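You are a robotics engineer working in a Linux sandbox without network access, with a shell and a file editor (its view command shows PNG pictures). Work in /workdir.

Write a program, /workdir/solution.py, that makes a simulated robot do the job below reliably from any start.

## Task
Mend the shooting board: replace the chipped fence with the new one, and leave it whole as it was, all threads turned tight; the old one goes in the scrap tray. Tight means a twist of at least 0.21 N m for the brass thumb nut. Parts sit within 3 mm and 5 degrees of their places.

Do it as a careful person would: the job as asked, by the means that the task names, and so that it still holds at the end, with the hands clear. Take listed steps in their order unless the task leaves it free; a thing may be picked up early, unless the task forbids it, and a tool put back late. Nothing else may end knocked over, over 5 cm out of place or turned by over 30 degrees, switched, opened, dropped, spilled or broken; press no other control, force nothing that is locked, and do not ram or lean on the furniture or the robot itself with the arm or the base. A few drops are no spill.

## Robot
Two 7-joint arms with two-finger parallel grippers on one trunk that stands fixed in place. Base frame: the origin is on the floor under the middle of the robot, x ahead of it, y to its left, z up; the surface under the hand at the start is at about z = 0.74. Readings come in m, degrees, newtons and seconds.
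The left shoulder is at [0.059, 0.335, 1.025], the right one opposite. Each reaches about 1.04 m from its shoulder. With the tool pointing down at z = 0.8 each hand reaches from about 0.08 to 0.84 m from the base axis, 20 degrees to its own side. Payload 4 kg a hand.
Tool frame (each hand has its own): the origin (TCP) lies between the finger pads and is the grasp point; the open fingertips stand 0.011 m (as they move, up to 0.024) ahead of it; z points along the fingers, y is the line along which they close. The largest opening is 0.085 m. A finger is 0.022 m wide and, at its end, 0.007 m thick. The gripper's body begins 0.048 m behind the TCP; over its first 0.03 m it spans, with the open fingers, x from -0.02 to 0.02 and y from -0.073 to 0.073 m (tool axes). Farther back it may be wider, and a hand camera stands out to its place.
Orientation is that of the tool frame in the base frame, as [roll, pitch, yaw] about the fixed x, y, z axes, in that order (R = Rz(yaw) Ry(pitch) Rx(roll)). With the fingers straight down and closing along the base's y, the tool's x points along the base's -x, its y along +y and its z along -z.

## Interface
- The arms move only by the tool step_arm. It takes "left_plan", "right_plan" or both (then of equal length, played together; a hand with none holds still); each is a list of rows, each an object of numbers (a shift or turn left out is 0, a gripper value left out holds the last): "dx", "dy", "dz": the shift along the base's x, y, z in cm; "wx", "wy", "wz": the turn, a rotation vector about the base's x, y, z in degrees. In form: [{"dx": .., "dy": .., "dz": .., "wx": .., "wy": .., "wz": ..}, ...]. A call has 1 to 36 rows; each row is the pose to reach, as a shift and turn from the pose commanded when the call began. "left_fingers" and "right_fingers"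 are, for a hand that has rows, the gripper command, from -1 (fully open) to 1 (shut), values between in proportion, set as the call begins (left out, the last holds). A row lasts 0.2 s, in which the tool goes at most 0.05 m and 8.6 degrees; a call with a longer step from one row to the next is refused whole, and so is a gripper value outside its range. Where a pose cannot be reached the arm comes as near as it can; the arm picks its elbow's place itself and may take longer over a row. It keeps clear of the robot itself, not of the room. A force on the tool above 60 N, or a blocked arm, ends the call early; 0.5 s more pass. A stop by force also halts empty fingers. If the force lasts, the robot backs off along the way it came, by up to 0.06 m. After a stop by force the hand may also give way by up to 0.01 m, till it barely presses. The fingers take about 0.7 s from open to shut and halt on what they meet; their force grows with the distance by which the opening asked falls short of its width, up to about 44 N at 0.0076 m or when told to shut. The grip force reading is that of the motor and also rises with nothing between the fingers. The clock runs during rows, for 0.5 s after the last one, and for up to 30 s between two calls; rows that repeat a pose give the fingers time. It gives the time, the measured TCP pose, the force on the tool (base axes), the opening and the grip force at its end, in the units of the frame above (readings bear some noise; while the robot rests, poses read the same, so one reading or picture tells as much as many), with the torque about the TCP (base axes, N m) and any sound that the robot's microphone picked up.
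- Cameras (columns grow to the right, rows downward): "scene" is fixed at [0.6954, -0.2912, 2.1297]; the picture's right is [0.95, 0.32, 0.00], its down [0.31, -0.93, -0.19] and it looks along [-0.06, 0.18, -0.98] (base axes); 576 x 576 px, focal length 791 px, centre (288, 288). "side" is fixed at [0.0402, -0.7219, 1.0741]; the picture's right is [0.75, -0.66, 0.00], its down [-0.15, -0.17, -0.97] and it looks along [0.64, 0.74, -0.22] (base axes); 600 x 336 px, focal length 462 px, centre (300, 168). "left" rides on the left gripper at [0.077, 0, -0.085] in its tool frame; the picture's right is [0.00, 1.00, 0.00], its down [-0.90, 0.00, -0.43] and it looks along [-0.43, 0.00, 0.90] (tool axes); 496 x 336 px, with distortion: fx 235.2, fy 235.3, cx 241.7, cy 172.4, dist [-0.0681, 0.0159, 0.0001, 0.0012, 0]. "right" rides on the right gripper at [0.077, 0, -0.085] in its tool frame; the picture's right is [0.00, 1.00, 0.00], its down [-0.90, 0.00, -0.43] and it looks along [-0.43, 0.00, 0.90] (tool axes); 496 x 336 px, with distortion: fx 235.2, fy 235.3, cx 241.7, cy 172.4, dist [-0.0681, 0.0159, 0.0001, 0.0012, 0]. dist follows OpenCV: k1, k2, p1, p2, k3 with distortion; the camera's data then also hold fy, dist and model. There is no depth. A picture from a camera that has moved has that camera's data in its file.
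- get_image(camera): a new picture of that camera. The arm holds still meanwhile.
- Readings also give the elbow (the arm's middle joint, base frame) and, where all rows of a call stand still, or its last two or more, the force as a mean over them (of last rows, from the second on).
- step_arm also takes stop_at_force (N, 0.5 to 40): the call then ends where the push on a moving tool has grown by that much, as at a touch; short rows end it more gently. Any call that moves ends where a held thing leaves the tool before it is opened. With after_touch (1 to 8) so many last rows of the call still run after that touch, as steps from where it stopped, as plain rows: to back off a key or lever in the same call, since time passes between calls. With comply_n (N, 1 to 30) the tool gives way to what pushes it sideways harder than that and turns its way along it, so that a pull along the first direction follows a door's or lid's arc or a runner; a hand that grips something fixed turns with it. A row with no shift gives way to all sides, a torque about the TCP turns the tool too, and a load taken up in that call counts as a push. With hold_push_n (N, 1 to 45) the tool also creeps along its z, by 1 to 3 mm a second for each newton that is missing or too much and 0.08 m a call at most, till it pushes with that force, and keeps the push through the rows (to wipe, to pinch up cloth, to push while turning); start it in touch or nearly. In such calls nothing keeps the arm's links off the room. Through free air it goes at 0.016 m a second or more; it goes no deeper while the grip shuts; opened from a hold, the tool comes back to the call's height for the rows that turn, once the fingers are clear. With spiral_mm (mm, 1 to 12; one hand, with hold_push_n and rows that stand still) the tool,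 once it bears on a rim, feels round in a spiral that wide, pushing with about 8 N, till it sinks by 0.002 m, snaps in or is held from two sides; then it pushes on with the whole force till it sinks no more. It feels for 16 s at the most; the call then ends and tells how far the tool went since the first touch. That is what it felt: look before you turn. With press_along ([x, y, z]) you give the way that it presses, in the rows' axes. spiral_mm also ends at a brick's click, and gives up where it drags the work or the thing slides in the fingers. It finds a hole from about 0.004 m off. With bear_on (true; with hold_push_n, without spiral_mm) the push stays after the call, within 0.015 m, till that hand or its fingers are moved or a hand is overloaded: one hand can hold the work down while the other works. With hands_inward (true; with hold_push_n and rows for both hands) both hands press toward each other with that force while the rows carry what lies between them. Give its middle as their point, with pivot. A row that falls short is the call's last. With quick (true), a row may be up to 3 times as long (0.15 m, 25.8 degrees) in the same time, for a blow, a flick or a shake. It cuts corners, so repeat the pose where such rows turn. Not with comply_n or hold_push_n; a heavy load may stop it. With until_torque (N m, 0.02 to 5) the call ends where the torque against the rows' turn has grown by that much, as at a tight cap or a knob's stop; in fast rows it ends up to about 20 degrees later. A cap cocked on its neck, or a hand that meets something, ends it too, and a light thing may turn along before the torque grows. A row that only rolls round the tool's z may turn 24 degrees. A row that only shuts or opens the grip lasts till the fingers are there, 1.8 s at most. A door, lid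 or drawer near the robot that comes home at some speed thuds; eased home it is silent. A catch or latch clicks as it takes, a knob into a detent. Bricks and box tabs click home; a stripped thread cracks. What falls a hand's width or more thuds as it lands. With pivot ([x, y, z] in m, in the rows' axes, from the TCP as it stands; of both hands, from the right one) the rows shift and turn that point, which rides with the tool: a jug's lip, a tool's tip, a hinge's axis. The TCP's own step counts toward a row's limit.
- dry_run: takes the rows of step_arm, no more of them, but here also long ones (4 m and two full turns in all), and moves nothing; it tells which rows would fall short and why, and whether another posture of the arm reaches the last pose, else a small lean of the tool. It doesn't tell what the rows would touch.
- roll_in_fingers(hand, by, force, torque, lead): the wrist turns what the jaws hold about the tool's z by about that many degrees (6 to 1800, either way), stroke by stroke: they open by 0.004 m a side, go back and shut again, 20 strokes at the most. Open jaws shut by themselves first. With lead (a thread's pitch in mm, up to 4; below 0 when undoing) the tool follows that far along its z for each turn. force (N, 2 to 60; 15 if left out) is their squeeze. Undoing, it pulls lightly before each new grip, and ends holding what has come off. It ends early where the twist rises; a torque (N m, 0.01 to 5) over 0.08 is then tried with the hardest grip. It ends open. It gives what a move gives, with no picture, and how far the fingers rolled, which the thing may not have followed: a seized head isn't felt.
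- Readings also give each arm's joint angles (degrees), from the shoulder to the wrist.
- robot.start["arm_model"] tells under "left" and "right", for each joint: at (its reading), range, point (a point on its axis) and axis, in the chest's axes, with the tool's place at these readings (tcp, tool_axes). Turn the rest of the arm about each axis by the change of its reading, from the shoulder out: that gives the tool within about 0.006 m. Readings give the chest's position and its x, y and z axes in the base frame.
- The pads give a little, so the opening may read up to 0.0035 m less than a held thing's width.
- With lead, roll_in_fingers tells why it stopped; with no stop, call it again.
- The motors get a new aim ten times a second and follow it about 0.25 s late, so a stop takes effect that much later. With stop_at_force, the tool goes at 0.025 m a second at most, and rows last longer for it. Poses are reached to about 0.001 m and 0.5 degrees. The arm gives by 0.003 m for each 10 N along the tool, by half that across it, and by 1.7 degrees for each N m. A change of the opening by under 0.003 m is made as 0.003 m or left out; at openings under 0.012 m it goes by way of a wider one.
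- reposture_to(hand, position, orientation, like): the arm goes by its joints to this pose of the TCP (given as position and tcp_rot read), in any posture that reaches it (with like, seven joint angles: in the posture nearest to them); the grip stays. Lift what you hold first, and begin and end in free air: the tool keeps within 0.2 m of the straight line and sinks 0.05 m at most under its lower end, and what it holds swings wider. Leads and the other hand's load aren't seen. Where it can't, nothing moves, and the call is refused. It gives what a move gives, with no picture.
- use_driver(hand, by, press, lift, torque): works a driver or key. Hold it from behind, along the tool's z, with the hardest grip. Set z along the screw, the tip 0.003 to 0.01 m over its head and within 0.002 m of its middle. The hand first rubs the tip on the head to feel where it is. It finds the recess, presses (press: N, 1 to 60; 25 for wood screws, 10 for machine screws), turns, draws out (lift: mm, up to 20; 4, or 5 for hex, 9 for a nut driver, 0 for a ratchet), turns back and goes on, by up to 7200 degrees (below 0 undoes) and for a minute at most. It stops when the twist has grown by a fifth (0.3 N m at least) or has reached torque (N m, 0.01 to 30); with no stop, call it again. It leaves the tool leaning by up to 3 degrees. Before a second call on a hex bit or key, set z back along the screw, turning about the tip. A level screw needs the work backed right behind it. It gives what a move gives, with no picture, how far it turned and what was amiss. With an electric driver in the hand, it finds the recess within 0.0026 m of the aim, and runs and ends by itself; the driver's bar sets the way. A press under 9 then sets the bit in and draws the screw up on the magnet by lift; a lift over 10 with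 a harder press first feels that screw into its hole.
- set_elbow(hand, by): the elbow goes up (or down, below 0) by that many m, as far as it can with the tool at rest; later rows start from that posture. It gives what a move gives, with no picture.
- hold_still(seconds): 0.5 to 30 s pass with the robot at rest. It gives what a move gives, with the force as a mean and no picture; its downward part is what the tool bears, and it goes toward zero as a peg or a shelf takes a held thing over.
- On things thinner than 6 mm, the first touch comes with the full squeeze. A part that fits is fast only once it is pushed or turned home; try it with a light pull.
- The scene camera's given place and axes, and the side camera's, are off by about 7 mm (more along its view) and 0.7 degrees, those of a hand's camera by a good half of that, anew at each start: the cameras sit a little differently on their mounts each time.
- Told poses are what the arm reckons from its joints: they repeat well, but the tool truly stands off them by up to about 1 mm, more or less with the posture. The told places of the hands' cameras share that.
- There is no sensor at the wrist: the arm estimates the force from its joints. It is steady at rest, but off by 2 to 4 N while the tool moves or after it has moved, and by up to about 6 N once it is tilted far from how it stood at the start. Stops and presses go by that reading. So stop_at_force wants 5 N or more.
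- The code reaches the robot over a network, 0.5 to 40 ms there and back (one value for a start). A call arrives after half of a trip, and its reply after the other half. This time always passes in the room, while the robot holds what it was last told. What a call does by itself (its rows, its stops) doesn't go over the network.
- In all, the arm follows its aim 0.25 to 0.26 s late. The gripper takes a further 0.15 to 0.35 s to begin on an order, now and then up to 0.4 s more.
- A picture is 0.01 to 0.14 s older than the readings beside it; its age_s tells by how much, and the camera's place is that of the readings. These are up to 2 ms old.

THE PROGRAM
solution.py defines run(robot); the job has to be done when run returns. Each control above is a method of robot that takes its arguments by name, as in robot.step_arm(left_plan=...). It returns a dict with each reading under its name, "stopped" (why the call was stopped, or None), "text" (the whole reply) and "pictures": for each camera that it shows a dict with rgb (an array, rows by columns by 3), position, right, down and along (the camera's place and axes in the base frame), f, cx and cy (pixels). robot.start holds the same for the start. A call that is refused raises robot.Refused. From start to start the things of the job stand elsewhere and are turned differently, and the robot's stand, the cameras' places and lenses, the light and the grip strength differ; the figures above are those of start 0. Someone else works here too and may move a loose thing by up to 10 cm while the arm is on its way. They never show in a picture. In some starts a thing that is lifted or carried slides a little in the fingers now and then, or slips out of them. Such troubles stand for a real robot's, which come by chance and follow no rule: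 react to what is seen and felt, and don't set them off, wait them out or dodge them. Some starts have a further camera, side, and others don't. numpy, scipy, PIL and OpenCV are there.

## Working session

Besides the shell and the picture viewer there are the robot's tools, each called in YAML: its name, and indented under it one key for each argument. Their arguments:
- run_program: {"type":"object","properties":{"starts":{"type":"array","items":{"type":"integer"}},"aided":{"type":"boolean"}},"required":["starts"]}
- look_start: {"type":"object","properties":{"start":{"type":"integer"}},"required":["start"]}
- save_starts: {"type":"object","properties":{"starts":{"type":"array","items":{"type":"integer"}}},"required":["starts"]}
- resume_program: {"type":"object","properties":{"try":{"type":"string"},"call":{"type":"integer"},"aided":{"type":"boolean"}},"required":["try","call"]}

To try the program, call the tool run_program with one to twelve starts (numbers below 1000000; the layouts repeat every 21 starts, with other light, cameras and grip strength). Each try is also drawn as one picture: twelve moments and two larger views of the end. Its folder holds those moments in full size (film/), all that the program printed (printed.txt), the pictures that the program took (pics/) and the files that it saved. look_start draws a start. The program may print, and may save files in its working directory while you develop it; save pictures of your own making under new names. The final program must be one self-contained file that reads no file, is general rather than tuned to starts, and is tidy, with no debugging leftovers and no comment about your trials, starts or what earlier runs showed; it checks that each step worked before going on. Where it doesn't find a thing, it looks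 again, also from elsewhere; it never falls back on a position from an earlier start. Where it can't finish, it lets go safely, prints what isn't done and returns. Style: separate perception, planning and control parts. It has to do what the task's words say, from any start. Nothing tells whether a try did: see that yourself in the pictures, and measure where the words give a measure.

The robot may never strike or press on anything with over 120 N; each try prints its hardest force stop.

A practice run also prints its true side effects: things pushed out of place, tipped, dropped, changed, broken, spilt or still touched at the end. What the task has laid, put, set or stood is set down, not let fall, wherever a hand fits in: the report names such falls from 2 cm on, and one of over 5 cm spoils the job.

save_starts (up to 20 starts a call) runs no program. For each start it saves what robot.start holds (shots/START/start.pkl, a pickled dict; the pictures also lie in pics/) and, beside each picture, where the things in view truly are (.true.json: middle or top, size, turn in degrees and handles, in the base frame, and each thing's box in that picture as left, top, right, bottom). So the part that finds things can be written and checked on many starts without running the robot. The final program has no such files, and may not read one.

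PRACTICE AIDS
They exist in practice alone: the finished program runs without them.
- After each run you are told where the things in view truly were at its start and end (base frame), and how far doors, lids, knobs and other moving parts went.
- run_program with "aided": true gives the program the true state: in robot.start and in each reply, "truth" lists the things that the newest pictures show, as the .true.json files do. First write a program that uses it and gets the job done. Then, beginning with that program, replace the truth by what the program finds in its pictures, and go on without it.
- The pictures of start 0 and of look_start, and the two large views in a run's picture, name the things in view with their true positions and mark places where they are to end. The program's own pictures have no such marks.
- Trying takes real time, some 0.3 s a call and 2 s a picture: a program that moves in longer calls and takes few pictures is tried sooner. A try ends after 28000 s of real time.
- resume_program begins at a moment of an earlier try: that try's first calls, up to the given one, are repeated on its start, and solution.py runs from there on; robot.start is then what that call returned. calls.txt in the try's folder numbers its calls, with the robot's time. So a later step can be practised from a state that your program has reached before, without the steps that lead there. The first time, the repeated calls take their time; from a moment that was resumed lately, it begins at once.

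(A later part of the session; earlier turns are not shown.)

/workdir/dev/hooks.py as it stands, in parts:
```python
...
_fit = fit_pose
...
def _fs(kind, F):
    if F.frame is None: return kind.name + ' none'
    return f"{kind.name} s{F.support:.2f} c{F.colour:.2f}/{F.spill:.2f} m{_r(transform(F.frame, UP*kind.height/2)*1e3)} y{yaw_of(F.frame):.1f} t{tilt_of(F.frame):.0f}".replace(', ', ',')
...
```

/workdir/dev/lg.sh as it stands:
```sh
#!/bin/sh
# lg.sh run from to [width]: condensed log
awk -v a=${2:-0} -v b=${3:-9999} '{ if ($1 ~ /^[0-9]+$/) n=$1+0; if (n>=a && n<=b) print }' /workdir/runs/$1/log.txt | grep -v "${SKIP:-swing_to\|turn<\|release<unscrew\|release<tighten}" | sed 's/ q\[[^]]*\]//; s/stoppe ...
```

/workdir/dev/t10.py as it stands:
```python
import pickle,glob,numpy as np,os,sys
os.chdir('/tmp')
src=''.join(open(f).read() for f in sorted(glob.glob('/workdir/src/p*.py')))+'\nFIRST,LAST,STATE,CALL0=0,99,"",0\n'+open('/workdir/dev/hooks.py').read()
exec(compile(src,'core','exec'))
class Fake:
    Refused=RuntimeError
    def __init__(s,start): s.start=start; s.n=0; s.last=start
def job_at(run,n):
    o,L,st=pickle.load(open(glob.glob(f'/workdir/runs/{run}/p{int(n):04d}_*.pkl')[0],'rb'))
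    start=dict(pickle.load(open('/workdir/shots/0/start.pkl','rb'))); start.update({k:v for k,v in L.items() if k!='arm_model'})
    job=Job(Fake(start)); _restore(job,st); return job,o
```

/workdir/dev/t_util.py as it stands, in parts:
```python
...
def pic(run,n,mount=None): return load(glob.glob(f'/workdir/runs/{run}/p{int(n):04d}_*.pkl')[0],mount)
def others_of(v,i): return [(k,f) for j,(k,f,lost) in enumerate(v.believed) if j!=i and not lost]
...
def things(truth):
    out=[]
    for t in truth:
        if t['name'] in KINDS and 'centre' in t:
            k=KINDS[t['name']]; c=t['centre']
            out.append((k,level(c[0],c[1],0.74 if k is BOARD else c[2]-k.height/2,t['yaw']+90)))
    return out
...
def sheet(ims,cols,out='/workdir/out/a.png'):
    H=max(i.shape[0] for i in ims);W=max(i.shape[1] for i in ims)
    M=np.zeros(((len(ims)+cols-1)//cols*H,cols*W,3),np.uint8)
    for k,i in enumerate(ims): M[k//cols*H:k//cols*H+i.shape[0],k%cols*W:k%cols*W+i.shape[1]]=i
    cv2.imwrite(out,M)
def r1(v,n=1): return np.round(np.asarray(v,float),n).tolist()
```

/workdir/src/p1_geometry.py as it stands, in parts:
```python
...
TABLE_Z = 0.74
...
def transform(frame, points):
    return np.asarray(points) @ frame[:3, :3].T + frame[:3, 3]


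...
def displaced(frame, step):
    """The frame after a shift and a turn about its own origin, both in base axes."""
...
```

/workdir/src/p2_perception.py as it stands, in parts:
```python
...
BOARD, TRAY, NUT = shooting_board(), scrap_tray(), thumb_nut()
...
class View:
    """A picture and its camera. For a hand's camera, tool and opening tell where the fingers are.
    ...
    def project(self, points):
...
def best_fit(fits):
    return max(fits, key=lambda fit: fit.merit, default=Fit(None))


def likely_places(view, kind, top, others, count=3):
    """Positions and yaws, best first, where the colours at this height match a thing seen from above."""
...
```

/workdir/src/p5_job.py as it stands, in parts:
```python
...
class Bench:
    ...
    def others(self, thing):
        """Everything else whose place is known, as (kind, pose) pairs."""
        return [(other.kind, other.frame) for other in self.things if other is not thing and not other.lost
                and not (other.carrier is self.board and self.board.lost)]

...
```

```bash
cd /workdir; grep -n "====" runs/020_start12/log.txt | head -8; dev/lg.sh 020_start12 150 185 230 | tail -42
```

```text
1:==== find the board and the new fence at call 0 t=0 real=0
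17:==== take off the near nut at call 11 t=29 real=23
74:==== take off the far nut at call 63 t=174 real=211
155:==== take off the clamping bar at call 139 t=348 real=413
173:==== take off the chipped fence at call 152 t=366 real=432
192:==== lay the chipped fence in the scrap tray at call 165 t=387 real=461
203:==== lay the chipped fence in the scrap tray at call 172 t=404 real=476
217:==== lay the chipped fence in the scrap tray at call 181 t=423 real=493
 159 PIC right new[781,-425,752]/-158/0 bar[721,-250,779]/-90/0 nut[680,-115,780]/34/0 nut[750,-115,780]/-77/0 chi[721,-184,867]/-90/0 board[690,-115,781]/-90/0 tray[695,147,756]/-90/0
       fit see_load chipped fence s0.92 c0.99/0.05 m[720.8,-182.5,867.6] y0.1 t0 d[-0.3,1.2,0.1,0.0,0.1,-0.0]
 160 381s r travel<carry_over<lay_aside n12 p[717.8,-44.9,831.7] h0 e[0.2,0.2,-1.2,0.1,-0.2,-0.1] F[1.9,-1.6,-1.0] Tz0.06 o38.0/37  
 161 PIC right new[781,-425,752]/-158/0 bar[721,-250,779]/-90/0 nut[680,-115,780]/34/0 nut[750,-115,780]/-77/0 chi[720,-44,817]/-90/0 board[690,-115,781]/-90/0 tray[695,147,756]/-90/0
       fit see_load chipped fence s0.90 c0.90/0.06 m[720.2,-43.3,817.4] y0.0 t0 d[-0.1,0.3,0.2,0.0,0.3,0.0]
 162 384s r move<set_down<lay_aside n15 p[717.8,-44.8,798.7] h0 e[0.2,0.5,0.0,0.0,0.2,-0.1] F[1.4,-1.7,1.9] Tz0.24 o38.0/38  STOP14 the force on the tool changed by as much as was asked
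 163 385s r set_fingers<release<set_down n1 p[717.8,-44.8,798.7] h0 e[0.2,0.5,0.0,0.0,0.2,-0.1] F[1.4,-1.8,1.2] Tz0.21 o49.2/0  
 164 387s r move<back_off<set_down n5 p[710.4,-45.3,853.6] h0 e[0.9,0.2,0.5,0.1,0.0,-0.1] F[0.3,-2.3,0.4] Tz0.08 o49.2/0  
 165 PIC right new[781,-425,752]/-158/0 bar[721,-250,779]/-90/0 nut[680,-115,780]/34/0 nut[750,-115,780]/-77/0 chi[720,-45,784]/-90/0 board[690,-115,781]/-90/0 tray[695,147,756]/-90/0
       fit see_lying chipped fence s0.93 c0.58/0.12 m[720.1,-43.7,784.1] y0.1 t0 d[0.1,0.1,-0.4,-0.0,0.1,0.0]
       discover chipped fence s0.55 c0.76/0.02 m[728.0,-40.5,819.7] y176.7 t30 6.7s
==== lay the chipped fence in the scrap tray at call 165 t=387 real=461
 166 393s r travel<park<scrap n14 p[379.9,-333.9,1036.2] h0 e[-0.1,0.1,0.2,0.3,-0.1,0.1] F[0.6,-1.6,0.2] Tz0.03 o85.2/0  
 167 397s l travel<calibrate<scrap n18 p[671.2,7.9,891.4] h226 e[0.3,0.3,0.4,-0.1,-0.0,-0.1] F[0.2,0.6,-2.5] Tz-0.02 o85.2/0  
 168 PIC left new[781,-425,752]/-158/0 bar[721,-250,779]/-90/0 nut[680,-115,780]/34/0 nut[750,-115,780]/-77/0 chi[720,-45,784]/-90/0 board[690,-115,781]/-90/0 tray[695,147,756]/-90/0
 169 401s l travel<calibrate<scrap n14 p[607.8,-32.1,891.5] h-34 e[0.0,0.0,0.5,0.0,-0.0,0.3] F[0.1,0.4,-1.0] Tz0.09 o85.2/0  
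 170 PIC left new[781,-425,752]/-158/0 bar[721,-250,779]/-90/0 nut[680,-115,780]/34/0 nut[750,-115,780]/-77/0 chi[720,-45,784]/-90/0 board[690,-115,781]/-90/0 tray[695,147,756]/-90/0
 171 404s l travel<calibrate<scrap n14 p[594.8,-105.8,891.6] h66 e[-0.1,-0.2,0.6,-0.2,-0.1,-0.0] F[0.6,0.7,-1.5] Tz0.12 o85.2/0  
 172 PIC left new[781,-425,752]/-158/0 bar[721,-250,779]/-90/0 nut[680,-115,780]/34/0 nut[750,-115,780]/-77/0 chi[720,-45,784]/-90/0 board[690,-115,781]/-90/0 tray[695,147,756]/-90/0
       mount [2.68, 1.66, -0.04, 0.18, -0.12, 0.09] [690.2, -115.7, 740.0] -0.18 misfit 2.2
       mount [2.72, 1.69, -0.07, 0.19, -0.14, 0.11] [690.2, -115.7, 740.0] -0.19 misfit 2.2
!!!! Trouble('the views of the board do not agree')
==== lay the chipped fence in the scrap tray at call 172 t=404 real=476
 173 407s r travel<park<scrap n2 p[380.3,-333.9,1036.3] h0 e[0.3,0.1,0.3,0.2,-0.1,0.1] F[-0.7,-2.0,0.7] Tz0.1 o85.2/0  
 174 410s l travel<_overviews<search n13 p[513.2,-50.1,1084.2] h0 e[-0.0,-0.1,-0.3,0.3,-0.1,0.0] F[2.9,1.3,-1.6] Tz-0.02 o85.2/0  
 175 PIC left new[781,-425,752]/-158/0 bar[721,-250,779]/-90/0 nut[680,-115,780]/34/0 nut[750,-115,780]/-77/0 chi[720,-45,784]/-90/0 board[690,-115,781]/-90/0 tray[695,147,756]/-90/0
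       discover board s0.87 c0.84/0.00 m[691.4,-113.4,754.4] y-0.1 t1 0.8s
 176 416s l travel<calibrate<scrap n21 p[666.4,11.2,891.0] h226 e[0.4,-0.3,0.0,0.1,0.1,-0.0] F[0.9,1.0,-0.4] Tz0.01 o85.2/0  
 177 PIC left new[781,-425,752]/-158/0 bar[721,-250,779]/-90/0 nut[680,-115,780]/34/0 nut[750,-115,780]/-77/0 chi[720,-45,784]/-90/0 board[690,-115,781]/-90/0 tray[695,147,756]/-90/0
 178 419s l travel<calibrate<scrap n14 p[608.8,-31.9,891.5] h-34 e[-0.3,-0.2,0.5,-0.0,0.1,-0.0] F[1.0,-0.9,-1.5] Tz0.04 o85.2/0  
 179 PIC left new[781,-425,752]/-158/0 bar[721,-250,779]/-90/0 nut[680,-115,780]/34/0 nut[750,-115,780]/-77/0 chi[720,-45,784]/-90/0 board[690,-115,781]/-90/0 tray[695,147,756]/-90/0
 180 423s l travel<calibrate<scrap n14 p[590.8,-100.5,890.4] h66 e[-0.2,0.2,-0.6,-0.0,0.2,-0.0] F[1.4,0.6,-1.5] Tz0.16 o85.2/0  
 181 PIC left new[781,-425,752]/-158/0 bar[721,-250,779]/-90/0 nut[680,-115,780]/34/0 nut[750,-115,780]/-77/0 chi[720,-45,784]/-90/0 board[690,-115,781]/-90/0 tray[695,147,756]/-90/0
       mount [1.62, 1.44, -0.85, 0.11, 0.14, -0.4] [691.6, -115.4, 740.0] 0.39 misfit 1.1
       mount [1.61, 1.55, -0.8, 0.13, 0.13, -0.36] [691.5, -115.4, 740.0] 0.34 misfit 0.9
!!!! Trouble('the views of the board do not agree')
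==== lay the chipped fence in the scrap tray at call 181 t=423 real=493
 182 426s r travel<park<scrap n2 p[380.2,-333.7,1036.3] h0 e[0.2,0.3,0.3,-0.3,-0.2,0.1] F[0.0,-1.2,0.4] Tz0.18 o85.2/0  
 183 429s l travel<_overviews<search n13 p[513.5,-49.6,1085.1] h-0 e[0.3,0.4,0.6,-0.3,-0.1,-0.1] F[0.6,0.6,-1.6] Tz0.01 o85.2/0  
 184 PIC left new[781,-425,752]/-158/0 bar[721,-250,779]/-90/0 nut[680,-115,780]/34/0 nut[750,-115,780]/-77/0 chi[720,-45,784]/-90/0 board[690,-115,781]/-90/0 tray[695,147,756]/-90/0
       discover board s0.85 c0.83/0.00 m[691.1,-113.4,754.4] y-0.1 t1 1.1s
 185 434s l travel<calibrate<scrap n21 p[665.7,11.2,890.2] h226 e[-0.0,-0.2,-0.8,-0.1,-0.0,0.1] F[2.1,0.1,-0.8] Tz0.1 o85.2/0  
```

```bash
cd /workdir && grep -n "====\|!!!!" runs/020_start19/log.txt | head -14; grep -n "====\|!!!!" runs/020_start14/log.txt | head -16;  grep -n "====\|!!!!" runs/020_start15/log.txt | head -12
```

```text
1:==== find the board and the new fence at call 0 t=0 real=0
17:==== take off the near nut at call 11 t=29 real=25
74:==== take off the far nut at call 63 t=174 real=202
132:==== take off the clamping bar at call 115 t=321 real=382
150:==== take off the chipped fence at call 128 t=342 real=403
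172:==== lay the chipped fence in the scrap tray at call 143 t=364 real=427
218:==== fit the new fence at call 173 t=428 real=503
279:==== fit the clamping bar at call 225 t=478 real=549
324:==== screw on and tighten the far nut at call 261 t=512 real=581
352:!!!! Trouble('the thumb nut is nowhere to be seen')
353:==== screw on and tighten the far nut at call 278 t=549 real=630
377:!!!! Trouble('the thumb nut is nowhere to be seen')
378:==== screw on and tighten the far nut at call 293 t=584 real=672
402:!!!! Trouble('the thumb nut is nowhere to be seen')
1:==== find the board and the new fence at call 0 t=0 real=0
17:==== take off the near nut at call 11 t=29 real=26
74:==== take off the far nut at call 63 t=174 real=197
170:==== take off the clamping bar at call 153 t=359 real=439
188:==== take off the chipped fence at call 166 t=377 real=456
207:==== lay the chipped fence in the scrap tray at call 179 t=398 real=481
247:==== fit the new fence at call 207 t=446 real=537
308:==== fit the clamping bar at call 259 t=497 real=585
353:==== screw on and tighten the far nut at call 295 t=530 real=618
520:==== screw on and tighten the near nut at call 437 t=754 real=884
531:!!!! Trouble('the thumb nut left the fingers')
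532:==== screw on and tighten the near nut at call 445 t=764 real=892
556:!!!! Trouble('the thumb nut is nowhere to be seen')
557:==== screw on and tighten the near nut at call 460 t=792 real=928
581:!!!! Trouble('the thumb nut is nowhere to be seen')
582:==== screw on and tighten the near nut at call 475 t=828 real=966
1:==== find the board and the new fence at call 0 t=0 real=0
17:==== take off the near nut at call 11 t=29 real=24
74:==== take off the far nut at call 63 t=173 real=192
132:==== take off the clamping bar at call 115 t=319 real=368
150:==== take off the chipped fence at call 128 t=341 real=390
165:!!!! Trouble('the chipped fence did not come to rest where it should')
```

```bash
cd /workdir && cat dev/t_util.py dev/show.py; python3 - <<'E'
exec(open('dev/t10.py').read())
sys.path.insert(0,'/workdir/dev')
for run,ns in (('020_start12',(168,170,172)),('020_start6',None),('020_start16',None),('020_start20',None),('020_start9',None),('020_start14',None)):
    if ns is None: ns=[int(os.path.basename(f)[1:5]) for f in sorted(glob.glob(f'/workdir/runs/{run}/p0*_left.pkl'))[:3]]
    for n in ns:
        job,o=job_at(run,n); h=job.left.hand
        v=View(o['pictures']['left'],np.eye(4),h.frame,h.opening)
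        b=job.bench
        gs=[displaced(b.board.frame,(x*.005,y*.005,0)) for x in (-1,0,1) for y in (-1,0,1)]
        F=best_fit(_fit(v,BOARD,g,(0.008, 0.008, 0.005, 0.8, 0.8, 3),b.others(b.board)) for g in gs)
        print(run,n,_fs(BOARD,F),round(F.lengthwise_support,2),v.table_tone.round(2))
E
```

```text
import pickle,glob,json,sys,os,time,numpy as np,cv2
src=''.join(open(f).read() for f in sorted(glob.glob('/workdir/src/p[123]*.py' if os.environ.get('P3') else '/workdir/src/p[12]*.py')))
exec(compile(src,'core','exec'))
def toolof(L,h='right'): return pose(L[h+'_position'],Rotation.from_euler('xyz',L[h+'_tcp_rot'],degrees=True))
ORDER=[BOARD,TRAY,OLD_FENCE,NEW_FENCE,BAR,NUT,NUT]
def load(f,mount=None):
    d=pickle.load(open(f,"rb")); o,L=d[:2]
    c=list(o['pictures'])[0]
    if mount is None: mount=d[2]['hands'][c][1] if len(d)>2 and c!='scene' else np.eye(4)
    v=View(o['pictures'][c],mount,toolof(L,c),L[c+'_opening']) if c in('left','right') else View(o['pictures'][c])
    v.truth=o.get('truth',[]); v.name=f; v.believed=[]
    if len(d)>2:
        T=d[2]['things']
        for k,t in zip(ORDER,T):
            car={None:np.eye(4),'board':T[0][1],'left':toolof(L,'left'),'right':toolof(L,'right')}[t[0]]
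            v.believed.append((k,None if t[1] is None or car is None else car@t[1],t[2]))
    return v
def pic(run,n,mount=None): return load(glob.glob(f'/workdir/runs/{run}/p{int(n):04d}_*.pkl')[0],mount)
def others_of(v,i): return [(k,f) for j,(k,f,lost) in enumerate(v.believed) if j!=i and not lost]
KINDS={'new fence':NEW_FENCE,'chipped fence':OLD_FENCE,'clamping bar':BAR,'brass thumb nut':NUT,'shooting board':BOARD,'scrap tray':TRAY}
def things(truth):
    out=[]
    for t in truth:
        if t['name'] in KINDS and 'centre' in t:
            k=KINDS[t['name']]; c=t['centre']
            out.append((k,level(c[0],c[1],0.74 if k is BOARD else c[2]-k.height/2,t['yaw']+90)))
    return out
def draw(v,items,sc=2,others=()):
    im=cv2.resize(v.rgb[...,::-1].astype(np.uint8),None,fx=sc,fy=sc,interpolation=cv2.INTER_CUBIC)
    for i,(k,f) in enumerate(items):
        if f is None: continue
        O=Outline(v,k,f,list(others)+[it for j,it in enumerate(items) if j!=i and it[1] is not None])
        for u,ww in zip(O.pixels,O.weights): cv2.circle(im,tuple(np.round(((u+0.5)*sc-0.5)*16).astype(int)),14,(0,255,0) if ww>0.4 else (0,0,255),-1,cv2.LINE_AA,4)
    cv2.putText(im,getattr(v,'name','')[-30:],(5,16),0,0.5,(0,255,255),1)
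    return im
def crop(v,im,point,sc,half=50):
    u=((v.project(np.array([point]))[0]+0.5)*sc).astype(int); h=int(half*sc)
    im=cv2.copyMakeBorder(im,h,h,h,h,cv2.BORDER_CONSTANT); u=np.clip(u,0,[im.shape[1]-2*h,im.shape[0]-2*h])
    return im[u[1]:u[1]+2*h,u[0]:u[0]+2*h].copy()
def sheet(ims,cols,out='/workdir/out/a.png'):
    H=max(i.shape[0] for i in ims);W=max(i.shape[1] for i in ims)
    M=np.zeros(((len(ims)+cols-1)//cols*H,cols*W,3),np.uint8)
    for k,i in enumerate(ims): M[k//cols*H:k//cols*H+i.shape[0],k%cols*W:k%cols*W+i.shape[1]]=i
    cv2.imwrite(out,M)
def r1(v,n=1): return np.round(np.asarray(v,float),n).tolist()
# show.py run cols scale [crop x0,y0,x1,y1] calls...
import sys
exec(open('/workdir/dev/t_util.py').read())
run,cols,sc=sys.argv[1],int(sys.argv[2]),float(sys.argv[3])
args=sys.argv[4:]; crop=None
if ',' in args[0]: crop=list(map(int,args[0].split(','))); args=args[1:]
ims=[]
for a in args:
    f=glob.glob(f'/workdir/runs/{run}/p{int(a):04d}_*.pkl')[0]
    v=load(f); im=v.rgb[...,::-1].astype(np.uint8)
    if crop: im=im[crop[1]:crop[3],crop[0]:crop[2]]
    im=cv2.resize(im,None,fx=sc,fy=sc,interpolation=cv2.INTER_CUBIC)
    cv2.putText(im,a,(5,16),0,0.5,(0,255,255),1); ims.append(im)
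sheet(ims,cols)
020_start12 168 shooting board s1.00 c0.99/0.00 m[691.7,-117.4,755.0] y-0.0 t0 1.0 [ 3.96 -0.06 -0.14]
020_start12 170 shooting board s0.97 c0.99/0.00 m[692.6,-114.4,754.6] y-0.1 t0 0.97 [ 4.09 -0.07 -0.15]
020_start12 172 shooting board s0.25 c1.00/0.00 m[688.2,-113.8,755.9] y-0.0 t0 0.25 [ 4.15 -0.07 -0.14]
020_start6 191 shooting board s0.88 c0.88/0.00 m[688.2,-63.2,749.3] y-0.6 t1 0.98 [ 3.96 -0.03 -0.15]
020_start6 193 shooting board s0.91 c0.94/0.00 m[689.6,-66.5,749.2] y-0.2 t0 0.98 [ 4.15 -0.04 -0.16]
020_start6 195 shooting board s0.91 c0.94/0.00 m[691.2,-62.4,751.2] y-0.1 t0 0.92 [ 4.23 -0.03 -0.15]
020_start16 170 shooting board s0.84 c0.91/0.00 m[690.1,-107.7,754.5] y0.2 t1 0.98 [ 3.9  -0.01 -0.1 ]
020_start16 172 shooting board s0.89 c0.94/0.00 m[685.0,-117.5,755.6] y0.1 t0 0.95 [ 4.03 -0.02 -0.12]
020_start16 174 shooting board s0.96 c0.94/0.00 m[695.3,-121.8,756.7] y0.2 t1 0.96 [ 4.09 -0.02 -0.11]
020_start20 180 shooting board s0.97 c0.99/0.00 m[692.7,-64.5,744.6] y0.1 t0 0.98 [ 3.78 -0.04 -0.15]
020_start20 182 shooting board s0.96 c1.00/0.00 m[688.6,-64.0,744.5] y0.0 t0 0.96 [ 4.03 -0.04 -0.15]
020_start20 184 shooting board s0.96 c0.97/0.00 m[687.3,-69.6,743.3] y0.0 t1 1.0 [ 4.1  -0.04 -0.14]
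020_start9 184 shooting board s0.93 c0.89/0.00 m[685.4,-63.5,758.0] y-0.7 t1 1.0 [ 3.91 -0.01 -0.16]
020_start9 186 shooting board s0.90 c0.94/0.00 m[691.0,-67.0,757.1] y-0.3 t0 0.99 [ 3.94 -0.01 -0.16]
020_start9 188 shooting board s0.92 c0.94/0.00 m[692.4,-60.7,759.6] y-0.4 t0 1.0 [ 3.99 -0.01 -0.16]
020_start14 182 shooting board s0.90 c0.92/0.00 m[693.9,-59.3,745.0] y-0.8 t1 0.98 [ 3.97 -0.02 -0.11]
020_start14 184 shooting board s0.90 c0.95/0.00 m[684.7,-64.5,746.7] y-0.4 t0 0.95 [ 4.09 -0.03 -0.13]
020_start14 186 shooting board s0.88 c0.94/0.00 m[687.8,-69.8,748.3] y-0.2 t1 1.0 [ 4.07 -0.02 -0.12]
```

```bash
cd /workdir && dev/lg.sh 020_start19 260 272 250; echo; dev/lg.sh 020_start14 437 452 250; echo; dev/lg.sh 020_start15 128 165 250
```

```text
 260 512s r move<back_off<fit_block n5 p[622.5,-35.2,881.5] h-0 e[-0.1,0.1,0.6,-0.0,-0.2,-0.1] F[0.9,0.8,-1.9] Tz0.15 o36.7/0  
 261 PIC right new[621,-34,784]/90/0 bar[621,-34,803]/-90/0 nut[579,35,780]/33/0 nut[650,36,780]/38/0 chi[595,297,758]/-90/0 board[590,35,781]/-90/0 tray[595,297,756]/-90/0
       fit see_board board s0.99 c1.00/0.00 m[590.8,36.0,756.3] y0.1 t0 d[0.0,0.1,0.3,0.1,0.0,0.1]
       fit is_seen_in_place clamping bar s0.98 c0.98/0.00 m[621.4,-33.7,804.2] y-0.1 t1 d[0.5,0.3,1.0,0.0,-0.8,-0.2]
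==== screw on and tighten the far nut at call 261 t=512 real=581
 262 514s r travel<find<pick n6 p[651.2,38.0,855.8] h32 e[-0.3,0.2,0.6,-0.3,0.1,-0.2] F[0.2,-0.6,-0.4] Tz0.0 o56.2/0  
 263 PIC right new[621,-34,784]/90/0 bar[621,-34,803]/-90/0 nut[579,35,780]/33/0 nut[650,36,780]/38/0 chi[595,297,758]/-90/0 board[590,35,781]/-90/0 tray[595,297,756]/-90/0
       fit see_lying nut s1.00 c0.50/0.00 m[651.8,36.6,782.1] y38.3 t0 d[0.4,-1.2,0.9,-0.0,0.0,0.0]
       discover nut s0.64 c0.00/0.00 m[566.2,-10.8,809.8] y-90.8 t51 4.5s
 264 519s r travel<_overviews<search n4 p[630.6,25.0,966.3] h32 e[-0.1,0.2,0.5,0.1,0.2,0.2] F[-0.6,0.2,0.0] Tz0.09 o85.0/0  
 265 PIC right new[621,-34,784]/90/0 bar[621,-34,803]/-90/0 nut[579,35,780]/33/0 nut[650,36,780]/38/0 chi[595,297,758]/-90/0 board[590,35,781]/-90/0 tray[595,297,756]/-90/0
       discover nut s0.78 c0.00/0.00 m[548.0,-103.3,784.3] y179.7 t61 2.7s
 266 524s r travel<_overviews<search n8 p[513.4,119.9,1084.4] h0 e[0.2,-0.1,-0.1,0.1,-0.2,0.1] F[-0.6,2.3,-0.3] Tz-0.01 o85.0/0  
 267 PIC right new[621,-34,784]/90/0 bar[621,-34,803]/-90/0 nut[579,35,780]/33/0 nut[650,36,780]/38/0 chi[595,297,758]/-90/0 board[590,35,781]/-90/0 tray[595,297,756]/-90/0
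       discover nut s0.78 c0.00/0.00 m[696.2,185.3,784.4] y0.6 t64 2.7s
 268 528s r travel<_overviews<search n6 p[513.3,-50.3,1084.8] h-0 e[0.1,-0.3,0.3,0.0,0.1,0.0] F[-0.9,1.3,-0.4] Tz0.16 o85.0/0  
 269 PIC right new[621,-34,784]/90/0 bar[621,-34,803]/-90/0 nut[579,35,780]/33/0 nut[650,36,780]/38/0 chi[595,297,758]/-90/0 board[590,35,781]/-90/0 tray[595,297,756]/-90/0
       discover nut s0.77 c0.00/0.00 m[545.5,181.4,787.0] y89.8 t54 2.8s
 270 533s r travel<_overviews<search n6 p[593.0,-200.4,1084.8] h-0 e[-0.2,-0.4,0.3,-0.1,0.1,-0.0] F[-0.9,0.0,-0.1] Tz0.02 o85.0/0  
 271 PIC right new[621,-34,784]/90/0 bar[621,-34,803]/-90/0 nut[579,35,780]/33/0 nut[650,36,780]/38/0 chi[595,297,758]/-90/0 tray[595,297,756]/-90/0 board[590,35,781]/-90/0
       discover nut s0.80 c0.00/0.00 m[547.3,173.9,787.2] y118.4 t46 2.9s
 272 540s r travel<_overviews<search n9 p[323.6,-99.7,1084.3] h0 e[0.4,0.3,-0.2,0.0,-0.1,0.0] F[1.1,0.6,0.5] Tz0.0 o85.0/0  

 437 754s r move<back_off<fit_nut n4 p[755.9,-132.3,876.7] h-10 e[-0.6,0.1,-0.3,-0.3,-0.6,0.3] F[-0.1,-1.5,-2.0] Tz0.11 o40.3/0  
==== screw on and tighten the near nut at call 437 t=754 real=884
 438 756s r travel<find<pick n8 p[678.5,-65.6,853.8] h24 e[-1.2,0.3,-0.8,0.3,-0.6,0.5] F[1.3,-0.6,0.8] Tz0.22 o55.2/0  
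 439 PIC right new[720,-136,784]/-90/0 bar[721,-135,803]/-90/0 nut[680,-65,780]/39/0 nut[770,-135,818]/-52/0 chi[696,196,758]/-90/0 board[690,-65,781]/-90/0 tray[695,197,756]/-90/0
       fit see_lying nut s0.99 c1.00/0.00 m[680.3,-64.4,781.8] y43.9 t0 d[0.5,1.5,1.2,-0.0,0.0,-0.0]
 440 757s r travel<reach_down<take n2 p[679.6,-64.8,831.9] h24 e[-0.1,-0.1,-0.2,-0.1,-0.3,0.4] F[2.6,-0.3,-1.2] Tz0.07 o47.3/0  
 441 760s r move<reach_down<take n8 p[679.8,-65.0,797.5] h24 e[0.1,-0.3,-0.8,0.1,0.0,0.1] F[3.1,-2.6,0.7] Tz0.08 o47.3/0  
 442 761s r set_fingers<grip<take n1 p[679.8,-65.0,797.6] h24 e[0.1,-0.3,-0.7,0.1,-0.1,0.1] F[3.1,-2.9,0.8] Tz0.09 o28.8/45  
 443 762s r move<lift<take n5 p[680.0,-64.4,816.9] h24 e[0.2,0.6,0.3,0.1,-0.1,0.1] F[1.4,-0.4,-3.5] Tz-0.1 o28.8/45  
 444 PIC right new[720,-136,784]/-90/0 bar[721,-135,803]/-90/0 nut[680,-64,800]/39/1 nut[770,-135,818]/-52/0 chi[696,196,758]/-90/0 board[690,-65,781]/-90/0 tray[695,197,756]/-90/0
       fit see_load nut s0.89 c1.00/0.00 m[679.9,-63.8,800.1] y23.5 t0 d[-0.1,0.6,0.3,-0.1,0.2,0.0]
 445 764s r travel<slide_on<start_thread n9 p[677.5,-79.6,861.3] h23 e[-0.5,-0.3,0.2,0.1,-0.0,0.2] F[2.2,-1.5,-0.3] Tz0.1 o0.0/29  STOP5 the held thing left the tool
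!!!! Trouble('the nut left the fingers')
==== screw on and tighten the near nut at call 445 t=764 real=892
 446 766s r travel<_overviews<search n6 p[654.0,-87.7,967.2] h23 e[-0.8,0.6,1.4,0.2,-0.0,0.2] F[0.8,-0.6,-1.2] Tz-0.02 o85.1/0  
 447 PIC right new[720,-136,784]/-90/0 bar[721,-135,803]/-90/0 nut[678,-84,780]/37/0 nut[770,-135,818]/-52/0 chi[696,196,758]/-90/0 board[690,-65,781]/-90/0 tray[695,197,756]/-90/0
       discover nut s0.72 c0.00/0.00 m[791.8,-212.6,783.4] y-90.3 t60 2.1s
 448 769s r travel<_overviews<search n6 p[513.5,-51.0,1084.2] h-0 e[0.3,-1.0,-0.3,-0.1,-0.0,-0.0] F[1.6,-1.8,0.0] Tz0.15 o85.1/0  
 449 PIC right new[720,-136,784]/-90/0 bar[721,-135,803]/-90/0 nut[678,-84,780]/37/0 nut[770,-135,818]/-52/0 chi[696,196,758]/-90/0 board[690,-65,781]/-90/0 tray[695,197,756]/-90/0
       discover nut s0.86 c0.00/0.00 m[790.3,80.3,783.1] y0.2 t57 2.3s
 450 773s r travel<_overviews<search n6 p[593.3,-200.6,1084.1] h-0 e[0.1,-0.6,-0.4,-0.1,0.1,-0.0] F[0.5,-0.5,-2.6] Tz0.05 o85.1/0  
 451 PIC right new[720,-136,784]/-90/0 bar[721,-135,803]/-90/0 nut[678,-84,780]/37/0 nut[770,-135,818]/-52/0 chi[696,196,758]/-90/0 board[690,-65,781]/-90/0 tray[695,197,756]/-90/0
       discover nut s0.78 c0.00/0.00 m[642.2,76.0,789.0] y90.0 t52 2.5s
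 452 778s r travel<_overviews<search n10 p[512.7,120.5,1084.4] h0 e[-0.5,0.5,-0.1,-0.2,0.1,0.0] F[2.0,-1.7,-1.3] Tz0.09 o85.1/0  

 128 PIC right new[575,-281,752]/-33/0 bar[620,-103,779]/-90/0 nut[580,34,780]/35/0 nut[650,35,780]/47/0 chi[620,-36,784]/-90/0 board[590,34,781]/-90/0 tray[595,297,756]/-90/0
       fit see_lying clamping bar s0.91 c1.00/0.00 m[619.5,-103.9,779.5] y0.2 t1 d[0.2,-1.2,-0.4,-0.0,0.5,0.0]
==== take off the chipped fence at call 128 t=341 real=390
 129 342s r travel<find<pick n4 p[619.5,-37.3,855.5] h0 e[0.5,-0.7,-0.2,-0.0,0.1,0.1] F[0.4,1.3,0.7] Tz0.01 o64.0/0  
 130 PIC right new[575,-281,752]/-33/0 bar[620,-103,779]/-90/0 nut[580,34,780]/35/0 nut[650,35,780]/47/0 chi[620,-36,784]/-90/0 board[590,34,781]/-90/0 tray[595,297,756]/-90/0
       fit see_board board s1.00 c0.98/0.00 m[588.7,33.5,756.5] y0.2 t0 d[-0.1,0.2,0.5,-0.1,0.0,-0.0]
 131 344s r travel<reach_down<take n3 p[616.1,-37.0,834.4] h0 e[-0.6,-0.6,0.5,0.1,0.2,0.1] F[0.5,1.2,1.1] Tz-0.28 o56.0/0  
 132 346s r move<reach_down<take n8 p[616.8,-35.9,799.4] h0 e[0.1,0.5,-0.4,-0.3,-0.1,0.1] F[1.7,0.5,2.1] Tz-0.08 o56.0/0  
 133 347s r set_fingers<grip<take n1 p[616.7,-35.8,799.6] h0 e[0.0,0.6,-0.2,-0.2,-0.1,0.0] F[2.3,1.5,2.1] Tz-0.07 o38.0/36  
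 134 352s r move<lift<take n18 p[617.0,-36.1,883.3] h0 e[0.3,-0.3,-0.3,-0.3,-0.1,0.1] F[2.5,1.3,-1.8] Tz-0.31 o38.0/36  
 135 PIC right new[575,-281,752]/-33/0 bar[620,-103,779]/-90/0 nut[580,34,780]/35/0 nut[650,35,780]/47/0 chi[620,-36,868]/-90/0 board[590,34,781]/-90/0 tray[595,297,756]/-90/0
       fit see_load chipped fence s0.92 c1.00/0.04 m[618.6,-37.0,868.9] y0.2 t0 d[-0.6,-0.8,0.6,-0.0,0.0,-0.1]
 136 355s r travel<carry_over<lay_aside n12 p[617.0,104.4,832.9] h0 e[0.1,-0.0,-0.1,-0.1,-0.0,0.0] F[1.7,0.5,-3.4] Tz-0.02 o38.0/36  
 137 PIC right new[575,-281,752]/-33/0 bar[620,-103,779]/-90/0 nut[580,34,780]/35/0 nut[650,35,780]/47/0 chi[620,104,817]/-90/0 board[590,34,781]/-90/0 tray[595,297,756]/-90/0
       fit see_load chipped fence s0.86 c0.75/0.06 m[618.8,103.9,818.2] y0.1 t0 d[0.1,0.4,-0.3,-0.0,0.5,-0.0]
 138 358s r move<set_down<lay_aside n15 p[617.2,103.5,811.9] h0 e[0.4,-0.7,-0.0,-0.1,0.3,-0.0] F[0.5,0.1,-1.6] Tz-0.13 o38.0/36  STOP9 the force on the tool changed by as much as was asked
 139 359s r move<set_down<lay_aside n4 p[617.2,103.6,831.9] h0 e[0.4,-0.6,-0.0,-0.1,0.3,-0.1] F[0.8,0.3,-2.4] Tz-0.33 o38.0/36  
!!!! Trouble('the chipped fence did not come to rest where it should')
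 140 360s r move<lift<empty_hands n2 p[616.9,103.7,833.5] h0 e[0.1,-0.5,-0.1,-0.1,0.3,-0.1] F[0.4,1.1,-2.2] Tz-0.31 o38.0/36  
 141 PIC right new[575,-281,752]/-33/0 bar[620,-103,779]/-90/0 nut[580,34,780]/35/0 nut[650,35,780]/47/0 chi[620,103,818]/-90/0 board[590,34,781]/-90/0 tray[595,297,756]/-90/0
       fit see_load chipped fence s0.86 c0.90/0.06 m[619.1,102.6,818.7] y0.1 t1 d[0.5,-0.6,-0.1,-0.0,-0.0,0.1]
 142 363s r travel<carry_over<lay_aside n14 p[489.1,243.9,801.0] h0 e[-0.4,0.1,-0.0,-0.1,-0.1,-0.0] F[0.7,0.6,-0.7] Tz-0.17 o38.0/36  
 143 364s r move<lift<empty_hands n2 p[489.2,243.9,801.4] h0 e[-0.3,0.1,0.4,-0.1,-0.2,-0.1] F[0.6,0.7,-0.8] Tz-0.19 o38.0/36  
 144 PIC right new[575,-281,752]/-33/0 bar[620,-103,779]/-90/0 nut[580,34,780]/35/0 nut[650,35,780]/47/0 chi[492,243,786]/-90/1 tray[595,297,756]/-90/0 board[590,34,781]/-90/0
       fit see_load chipped fence s0.86 c0.39/0.17 m[491.5,242.6,786.6] y0.1 t0 d[-0.1,-0.2,-0.1,-0.0,-0.0,0.0]
 145 366s r move<lift<empty_hands n4 p[489.2,244.1,810.6] h0 e[-0.3,0.3,-0.4,-0.1,-0.2,-0.1] F[1.5,0.8,-2.2] Tz-0.22 o38.0/36  
 146 PIC right new[575,-281,752]/-33/0 bar[620,-103,779]/-90/0 nut[580,34,780]/35/0 nut[650,35,780]/47/0 chi[493,244,795]/-90/1 tray[595,297,756]/-90/0 board[590,34,781]/-90/0
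       fit see_load chipped fence s0.86 c0.25/0.04 m[491.5,242.8,796.2] y0.1 t0 d[-0.1,-0.2,0.3,-0.0,-0.1,0.0]
 147 367s r move<lift<empty_hands n4 p[488.7,244.1,821.3] h0 e[-0.8,0.3,0.3,-0.1,-0.2,-0.1] F[1.3,2.2,-2.3] Tz-0.34 o38.0/36  
 148 PIC right new[575,-281,752]/-33/0 bar[620,-103,779]/-90/0 nut[580,34,780]/35/0 nut[650,35,780]/47/0 chi[492,244,806]/-90/1 tray[595,297,756]/-90/0 board[590,34,781]/-90/0
       fit see_load chipped fence s0.86 c0.30/0.04 m[491.1,243.1,806.9] y0.1 t0 d[-0.0,0.1,0.3,-0.0,-0.0,0.0]
 149 369s r travel<carry_over<lay_aside n5 p[488.5,244.4,800.3] h0 e[2.2,-0.7,-0.2,-0.1,-0.2,-0.0] F[1.3,1.9,-1.1] Tz-0.2 o38.0/36  
 150 PIC right new[575,-281,752]/-33/0 bar[620,-103,779]/-90/0 nut[580,34,780]/35/0 nut[650,35,780]/47/0 chi[492,244,785]/-90/1 tray[595,297,756]/-90/0 board[590,34,781]/-90/0
       fit see_load chipped fence s0.86 c0.27/0.13 m[490.9,243.3,786.1] y0.1 t0 d[0.0,0.0,0.6,-0.0,-0.1,-0.0]
 151 370s r travel<carry_over<lay_aside n2 p[488.5,244.4,799.8] h0 e[2.2,-0.7,-0.7,-0.1,-0.2,-0.0] F[1.3,2.0,-1.1] Tz-0.19 o38.0/36  
 152 PIC right new[575,-281,752]/-33/0 bar[620,-103,779]/-90/0 nut[580,34,780]/35/0 nut[650,35,780]/47/0 chi[492,244,785]/-90/1 tray[595,297,756]/-90/0 board[590,34,781]/-90/0
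       fit see_load chipped fence s0.86 c0.21/0.15 m[490.9,243.4,785.6] y0.1 t0 d[0.0,0.0,0.6,-0.0,-0.1,-0.1]
 153 371s r travel<carry_over<lay_aside n2 p[488.5,244.4,799.9] h0 e[2.2,-0.7,-0.6,-0.1,-0.2,-0.0] F[1.3,2.0,-1.1] Tz-0.21 o38.0/36  
 154 PIC right new[575,-281,752]/-33/0 bar[620,-103,779]/-90/0 nut[580,34,780]/35/0 nut[650,35,780]/47/0 chi[492,244,785]/-90/1 tray[595,297,756]/-90/0 board[590,34,781]/-90/0
       fit see_load chipped fence s0.86 c0.54/0.13 m[490.9,243.4,785.7] y0.1 t0 d[0.0,0.0,0.6,-0.0,-0.1,-0.1]
 155 372s r move<set_down<lay_aside n16 p[488.8,244.6,799.6] h0 e[1.4,-0.2,-0.1,-0.1,-0.0,-0.1] F[0.0,2.0,-0.2] Tz-0.15 o38.0/36  STOP3 the force on the tool changed by as much as was asked
 156 374s r move<set_down<lay_aside n4 p[488.5,243.7,819.1] h0 e[1.1,-1.1,-0.6,-0.1,-0.0,-0.1] F[0.8,0.8,-1.8] Tz-0.1 o38.0/36  
 157 374s r move<lift<empty_hands n2 p[488.5,243.7,819.2] h0 e[1.1,-1.1,-0.5,-0.1,-0.0,-0.0] F[0.7,0.7,-1.9] Tz-0.11 o38.0/36  
 158 PIC right new[575,-281,752]/-33/0 bar[620,-103,779]/-90/0 nut[580,34,780]/35/0 nut[650,35,780]/47/0 chi[492,243,804]/-90/1 tray[595,297,756]/-90/0 board[590,34,781]/-90/0
       fit see_load chipped fence s0.86 c0.27/0.06 m[490.7,242.7,804.7] y0.1 t0 d[-0.2,-0.0,-0.3,-0.0,-0.0,-0.0]
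 159 376s r move<lift<empty_hands n4 p[488.4,244.1,829.7] h0 e[1.0,-0.7,0.0,-0.1,-0.1,-0.0] F[0.9,1.0,-1.8] Tz-0.07 o38.0/36  
 160 PIC right new[575,-281,752]/-33/0 bar[620,-103,779]/-90/0 nut[580,34,780]/35/0 nut[650,35,780]/47/0 chi[492,244,814]/-90/1 tray[595,297,756]/-90/0 board[590,34,781]/-90/0
       fit see_load chipped fence s0.86 c0.28/0.04 m[490.7,242.8,815.2] y0.1 t0 d[-0.1,-0.3,-0.3,-0.0,0.1,0.0]
 161 377s r move<lift<empty_hands n4 p[488.7,243.8,839.7] h0 e[1.3,-1.0,0.0,-0.1,-0.1,-0.1] F[2.1,1.8,-2.1] Tz-0.15 o38.0/36  
 162 PIC right new[575,-281,752]/-33/0 bar[620,-103,779]/-90/0 nut[580,34,780]/35/0 nut[650,35,780]/47/0 chi[492,244,824]/-90/1 tray[595,297,756]/-90/0 board[590,34,781]/-90/0
       fit see_load chipped fence s0.86 c0.27/0.04 m[491.0,243.0,825.4] y0.1 t0 d[-0.1,0.2,-0.1,-0.0,0.1,0.1]
 163 379s r travel<carry_over<lay_aside n9 p[488.3,244.0,799.8] h0 e[0.9,-0.8,-0.5,-0.1,-0.1,-0.0] F[1.7,0.7,-0.8] Tz0.02 o38.0/36  
 164 380s r move<lift<empty_hands n2 p[488.4,243.9,799.9] h0 e[1.0,-0.9,-0.4,-0.1,-0.1,-0.0] F[1.7,0.6,-0.7] Tz0.02 o38.0/35  
 165 PIC right new[575,-281,752]/-33/0 bar[620,-103,779]/-90/0 nut[580,34,780]/35/0 nut[650,35,780]/47/0 chi[492,244,784]/-90/1 tray[595,297,756]/-90/0 board[590,34,781]/-90/0
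       fit see_load chipped fence s0.86 c0.23/0.12 m[490.5,242.9,785.6] y0.1 t0 d[-0.3,0.0,-0.1,0.0,0.0,-0.0]
```

```bash
cd /workdir && python3 - <<'E'
exec(open('dev/t_util.py').read())
ims=[]
for r,n in (('020_start19',263),('020_start19',265),('020_start14',439),('020_start14',447),('020_start12',172),('020_start15',144)):
    v=pic(r,n); ims.append(cv2.resize(v.rgb[...,::-1].astype(np.uint8),None,fx=1.3,fy=1.3)); print(r,n,v.table_tone.round(2))
sheet(ims,2)
E
sed -n 140,144p runs/020_start15/calls.txt | cut -c1-400
```

```text
020_start19 263 [ 4.24  0.   -0.11]
020_start19 265 [ 4.37 -0.01 -0.12]
020_start14 439 [ 4.28 -0.03 -0.16]
020_start14 447 [ 4.27 -0.03 -0.15]
020_start12 172 [ 4.15 -0.07 -0.14]
020_start15 144 [ 3.72 -0.01 -0.1 ]
140 359.8 s step_arm
141 359.8 s get_image
142 363.4 s step_arm
143 364.4 s step_arm
144 364.4 s get_image
```

View /workdir/out/a.png

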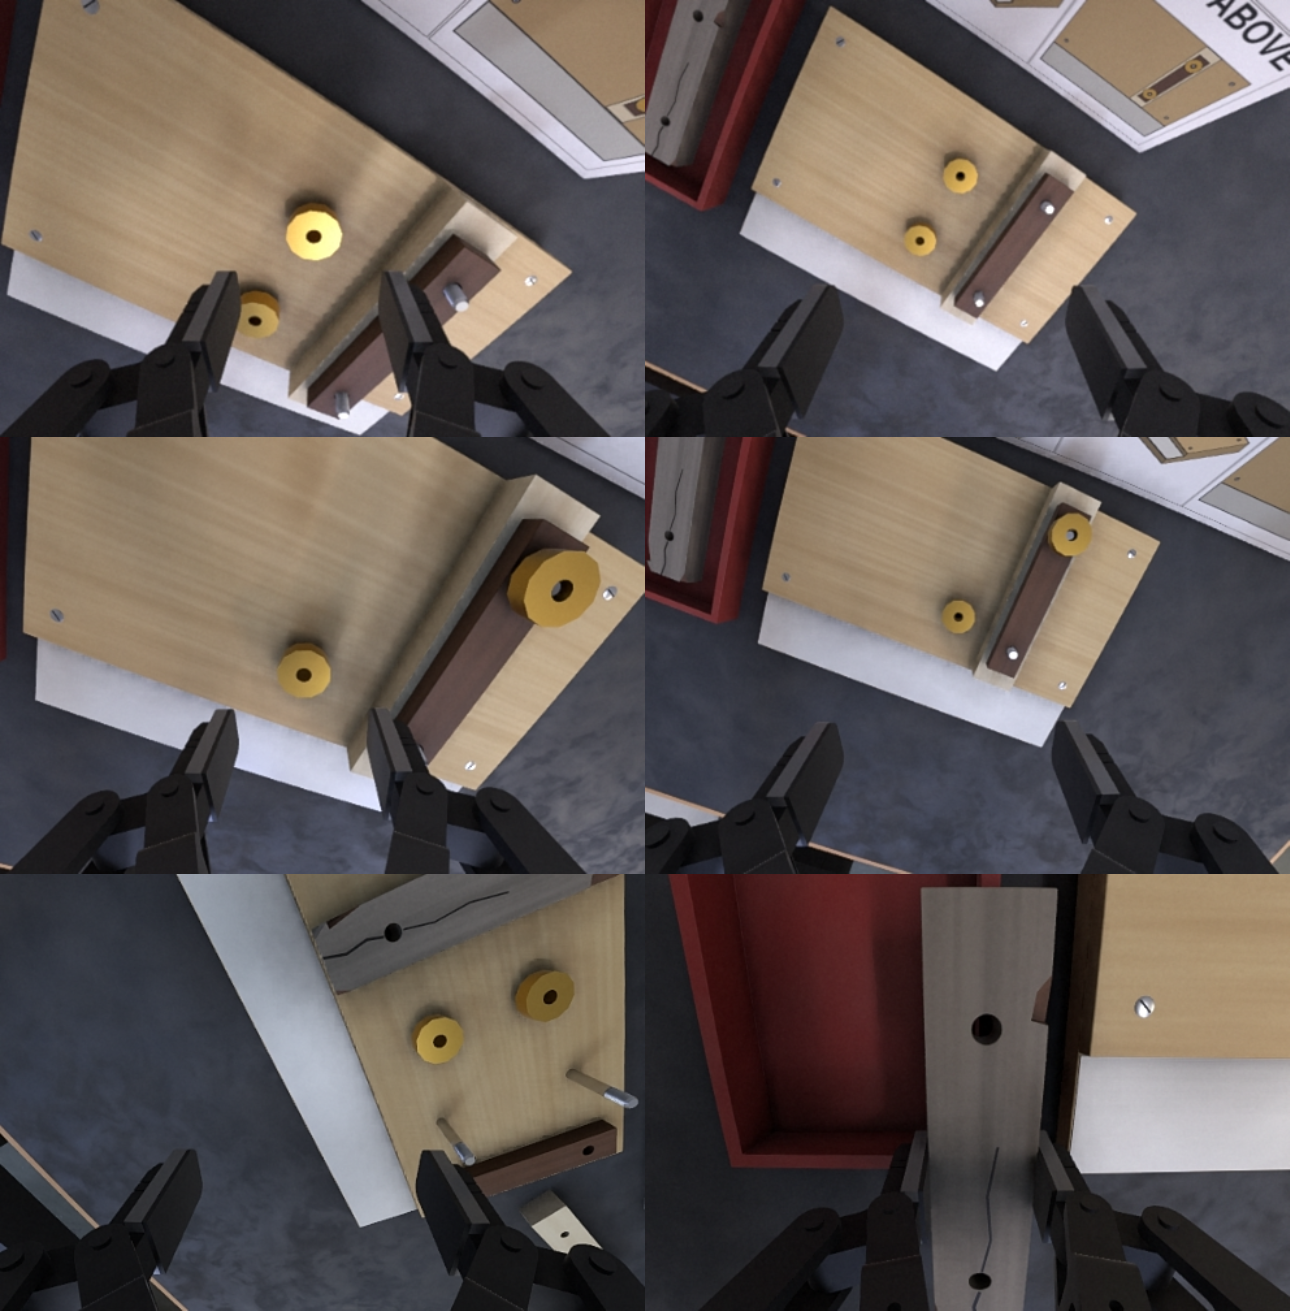

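```bash
cd /workdir && python3 - <<'E'
exec(open('dev/t_util.py').read())
ims=[]
for r,n,i in (('020_start19',263,6),('020_start19',265,6),('020_start14',447,5),('020_start14',449,5)):
    v=pic(r,n); oth=others_of(v,i)
    print(r,n,[(r1(p*1e3,0),y) for p,y in likely_places(v,NUT,TABLE_Z+0.032,oth)])
    sm=cv2.GaussianBlur(v.rgb,(0,0),1)+4
    tones=np.log(np.dstack([sm.mean(axis=2),sm[...,0]/sm[...,1],sm[...,1]/sm[...,2]]))-v.table_tone
    for k,f in things(v.truth):
        if k is NUT:
            u=v.project(transform(f,[(0.009,0,0.017),(-0.009,0,0.017),(0,0.009,0.017)])).round().astype(int)
            print('  nut',tones[u[:,1],u[:,0]].round(2).tolist(), v.rgb[u[0,1],u[0,0]])
        if k is BOARD:
            u=v.project(transform(f,[(0.05,0.1,0.032),(0.0,0.05,0.032)])).round().astype(int)
            print('  deck',tones[u[:,1],u[:,0]].round(2).tolist())
    ims.append(np.dstack([v.masks['brass']*255,v.masks['wood']*160,v.masks['brown']*255]).astype(np.uint8))
sheet(ims,2)
E
```

```text
020_start19 263 [([698.0, -118.0, 772.0], np.float64(0.0)), ([508.0, -76.0, 772.0], np.float64(0.0)), ([510.0, -40.0, 772.0], np.float64(0.0))]
  nut [[0.5600000023841858, 0.1599999964237213, 0.5299999713897705], [0.7799999713897705, 0.18000000715255737, 0.6200000047683716], [0.6600000262260437, 0.17000000178813934, 0.6000000238418579]] [154. 130.  84.]
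  nut [[1.0700000524520874, 0.12999999523162842, 0.6899999976158142], [1.2100000381469727, -0.0, 0.44999998807907104], [1.1799999475479126, -0.0, 0.550000011920929]] [255. 223. 122.]
  deck [[0.6700000166893005, 0.14000000059604645, 0.3100000023841858], [0.8199999928474426, 0.14000000059604645, 0.30000001192092896]]
020_start19 265 [([542.0, 188.0, 772.0], np.float64(0.0)), ([698.0, -116.0, 772.0], np.float64(0.0)), ([544.0, -116.0, 772.0], np.float64(0.0))]
  nut [[0.5799999833106995, 0.20999999344348907, 0.7699999809265137], [0.7599999904632568, 0.20999999344348907, 0.75], [0.7099999785423279, 0.20999999344348907, 0.7300000190734863]] [183. 147.  74.]
  nut [[0.6200000047683716, 0.20999999344348907, 0.7799999713897705], [0.75, 0.2199999988079071, 0.7699999809265137], [0.7599999904632568, 0.2199999988079071, 0.7699999809265137]] [194. 157.  79.]
  deck [[0.6700000166893005, 0.14000000059604645, 0.33000001311302185], [0.7400000095367432, 0.15000000596046448, 0.3199999928474426]]
020_start14 447 [([642.0, 86.0, 772.0], np.float64(0.0)), ([798.0, -218.0, 772.0], np.float64(0.0)), ([612.0, -236.0, 772.0], np.float64(0.0))]
  nut [[0.46000000834465027, 0.23000000417232513, 0.7900000214576721], [0.6000000238418579, 0.23000000417232513, 0.7900000214576721], [0.5699999928474426, 0.23999999463558197, 0.7900000214576721]] [148. 119.  61.]
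  nut [[0.5099999904632568, 0.23999999463558197, 0.8199999928474426], [0.6499999761581421, 0.23000000417232513, 0.8100000023841858], [0.6100000143051147, 0.23000000417232513, 0.8100000023841858]] [158. 127.  62.]
  deck [[0.6899999976158142, 0.1599999964237213, 0.3400000035762787], [0.7099999785423279, 0.1599999964237213, 0.3400000035762787]]
020_start14 449 [([796.0, 88.0, 772.0], np.float64(0.0)), ([644.0, -218.0, 772.0], np.float64(0.0)), ([642.0, 86.0, 772.0], np.float64(0.0))]
  nut [[0.3799999952316284, 0.23999999463558197, 0.800000011920929], [0.3700000047683716, 0.23999999463558197, 0.7699999809265137], [0.4099999964237213, 0.23999999463558197, 0.7900000214576721]] [129. 103.  50.]
  nut [[0.3499999940395355, 0.23000000417232513, 0.75], [0.3700000047683716, 0.23999999463558197, 0.800000011920929], [0.3700000047683716, 0.23999999463558197, 0.7799999713897705]] [126. 102.  53.]
  deck [[0.8100000023841858, 0.1599999964237213, 0.3400000035762787], [0.8199999928474426, 0.15000000596046448, 0.3400000035762787]]
```

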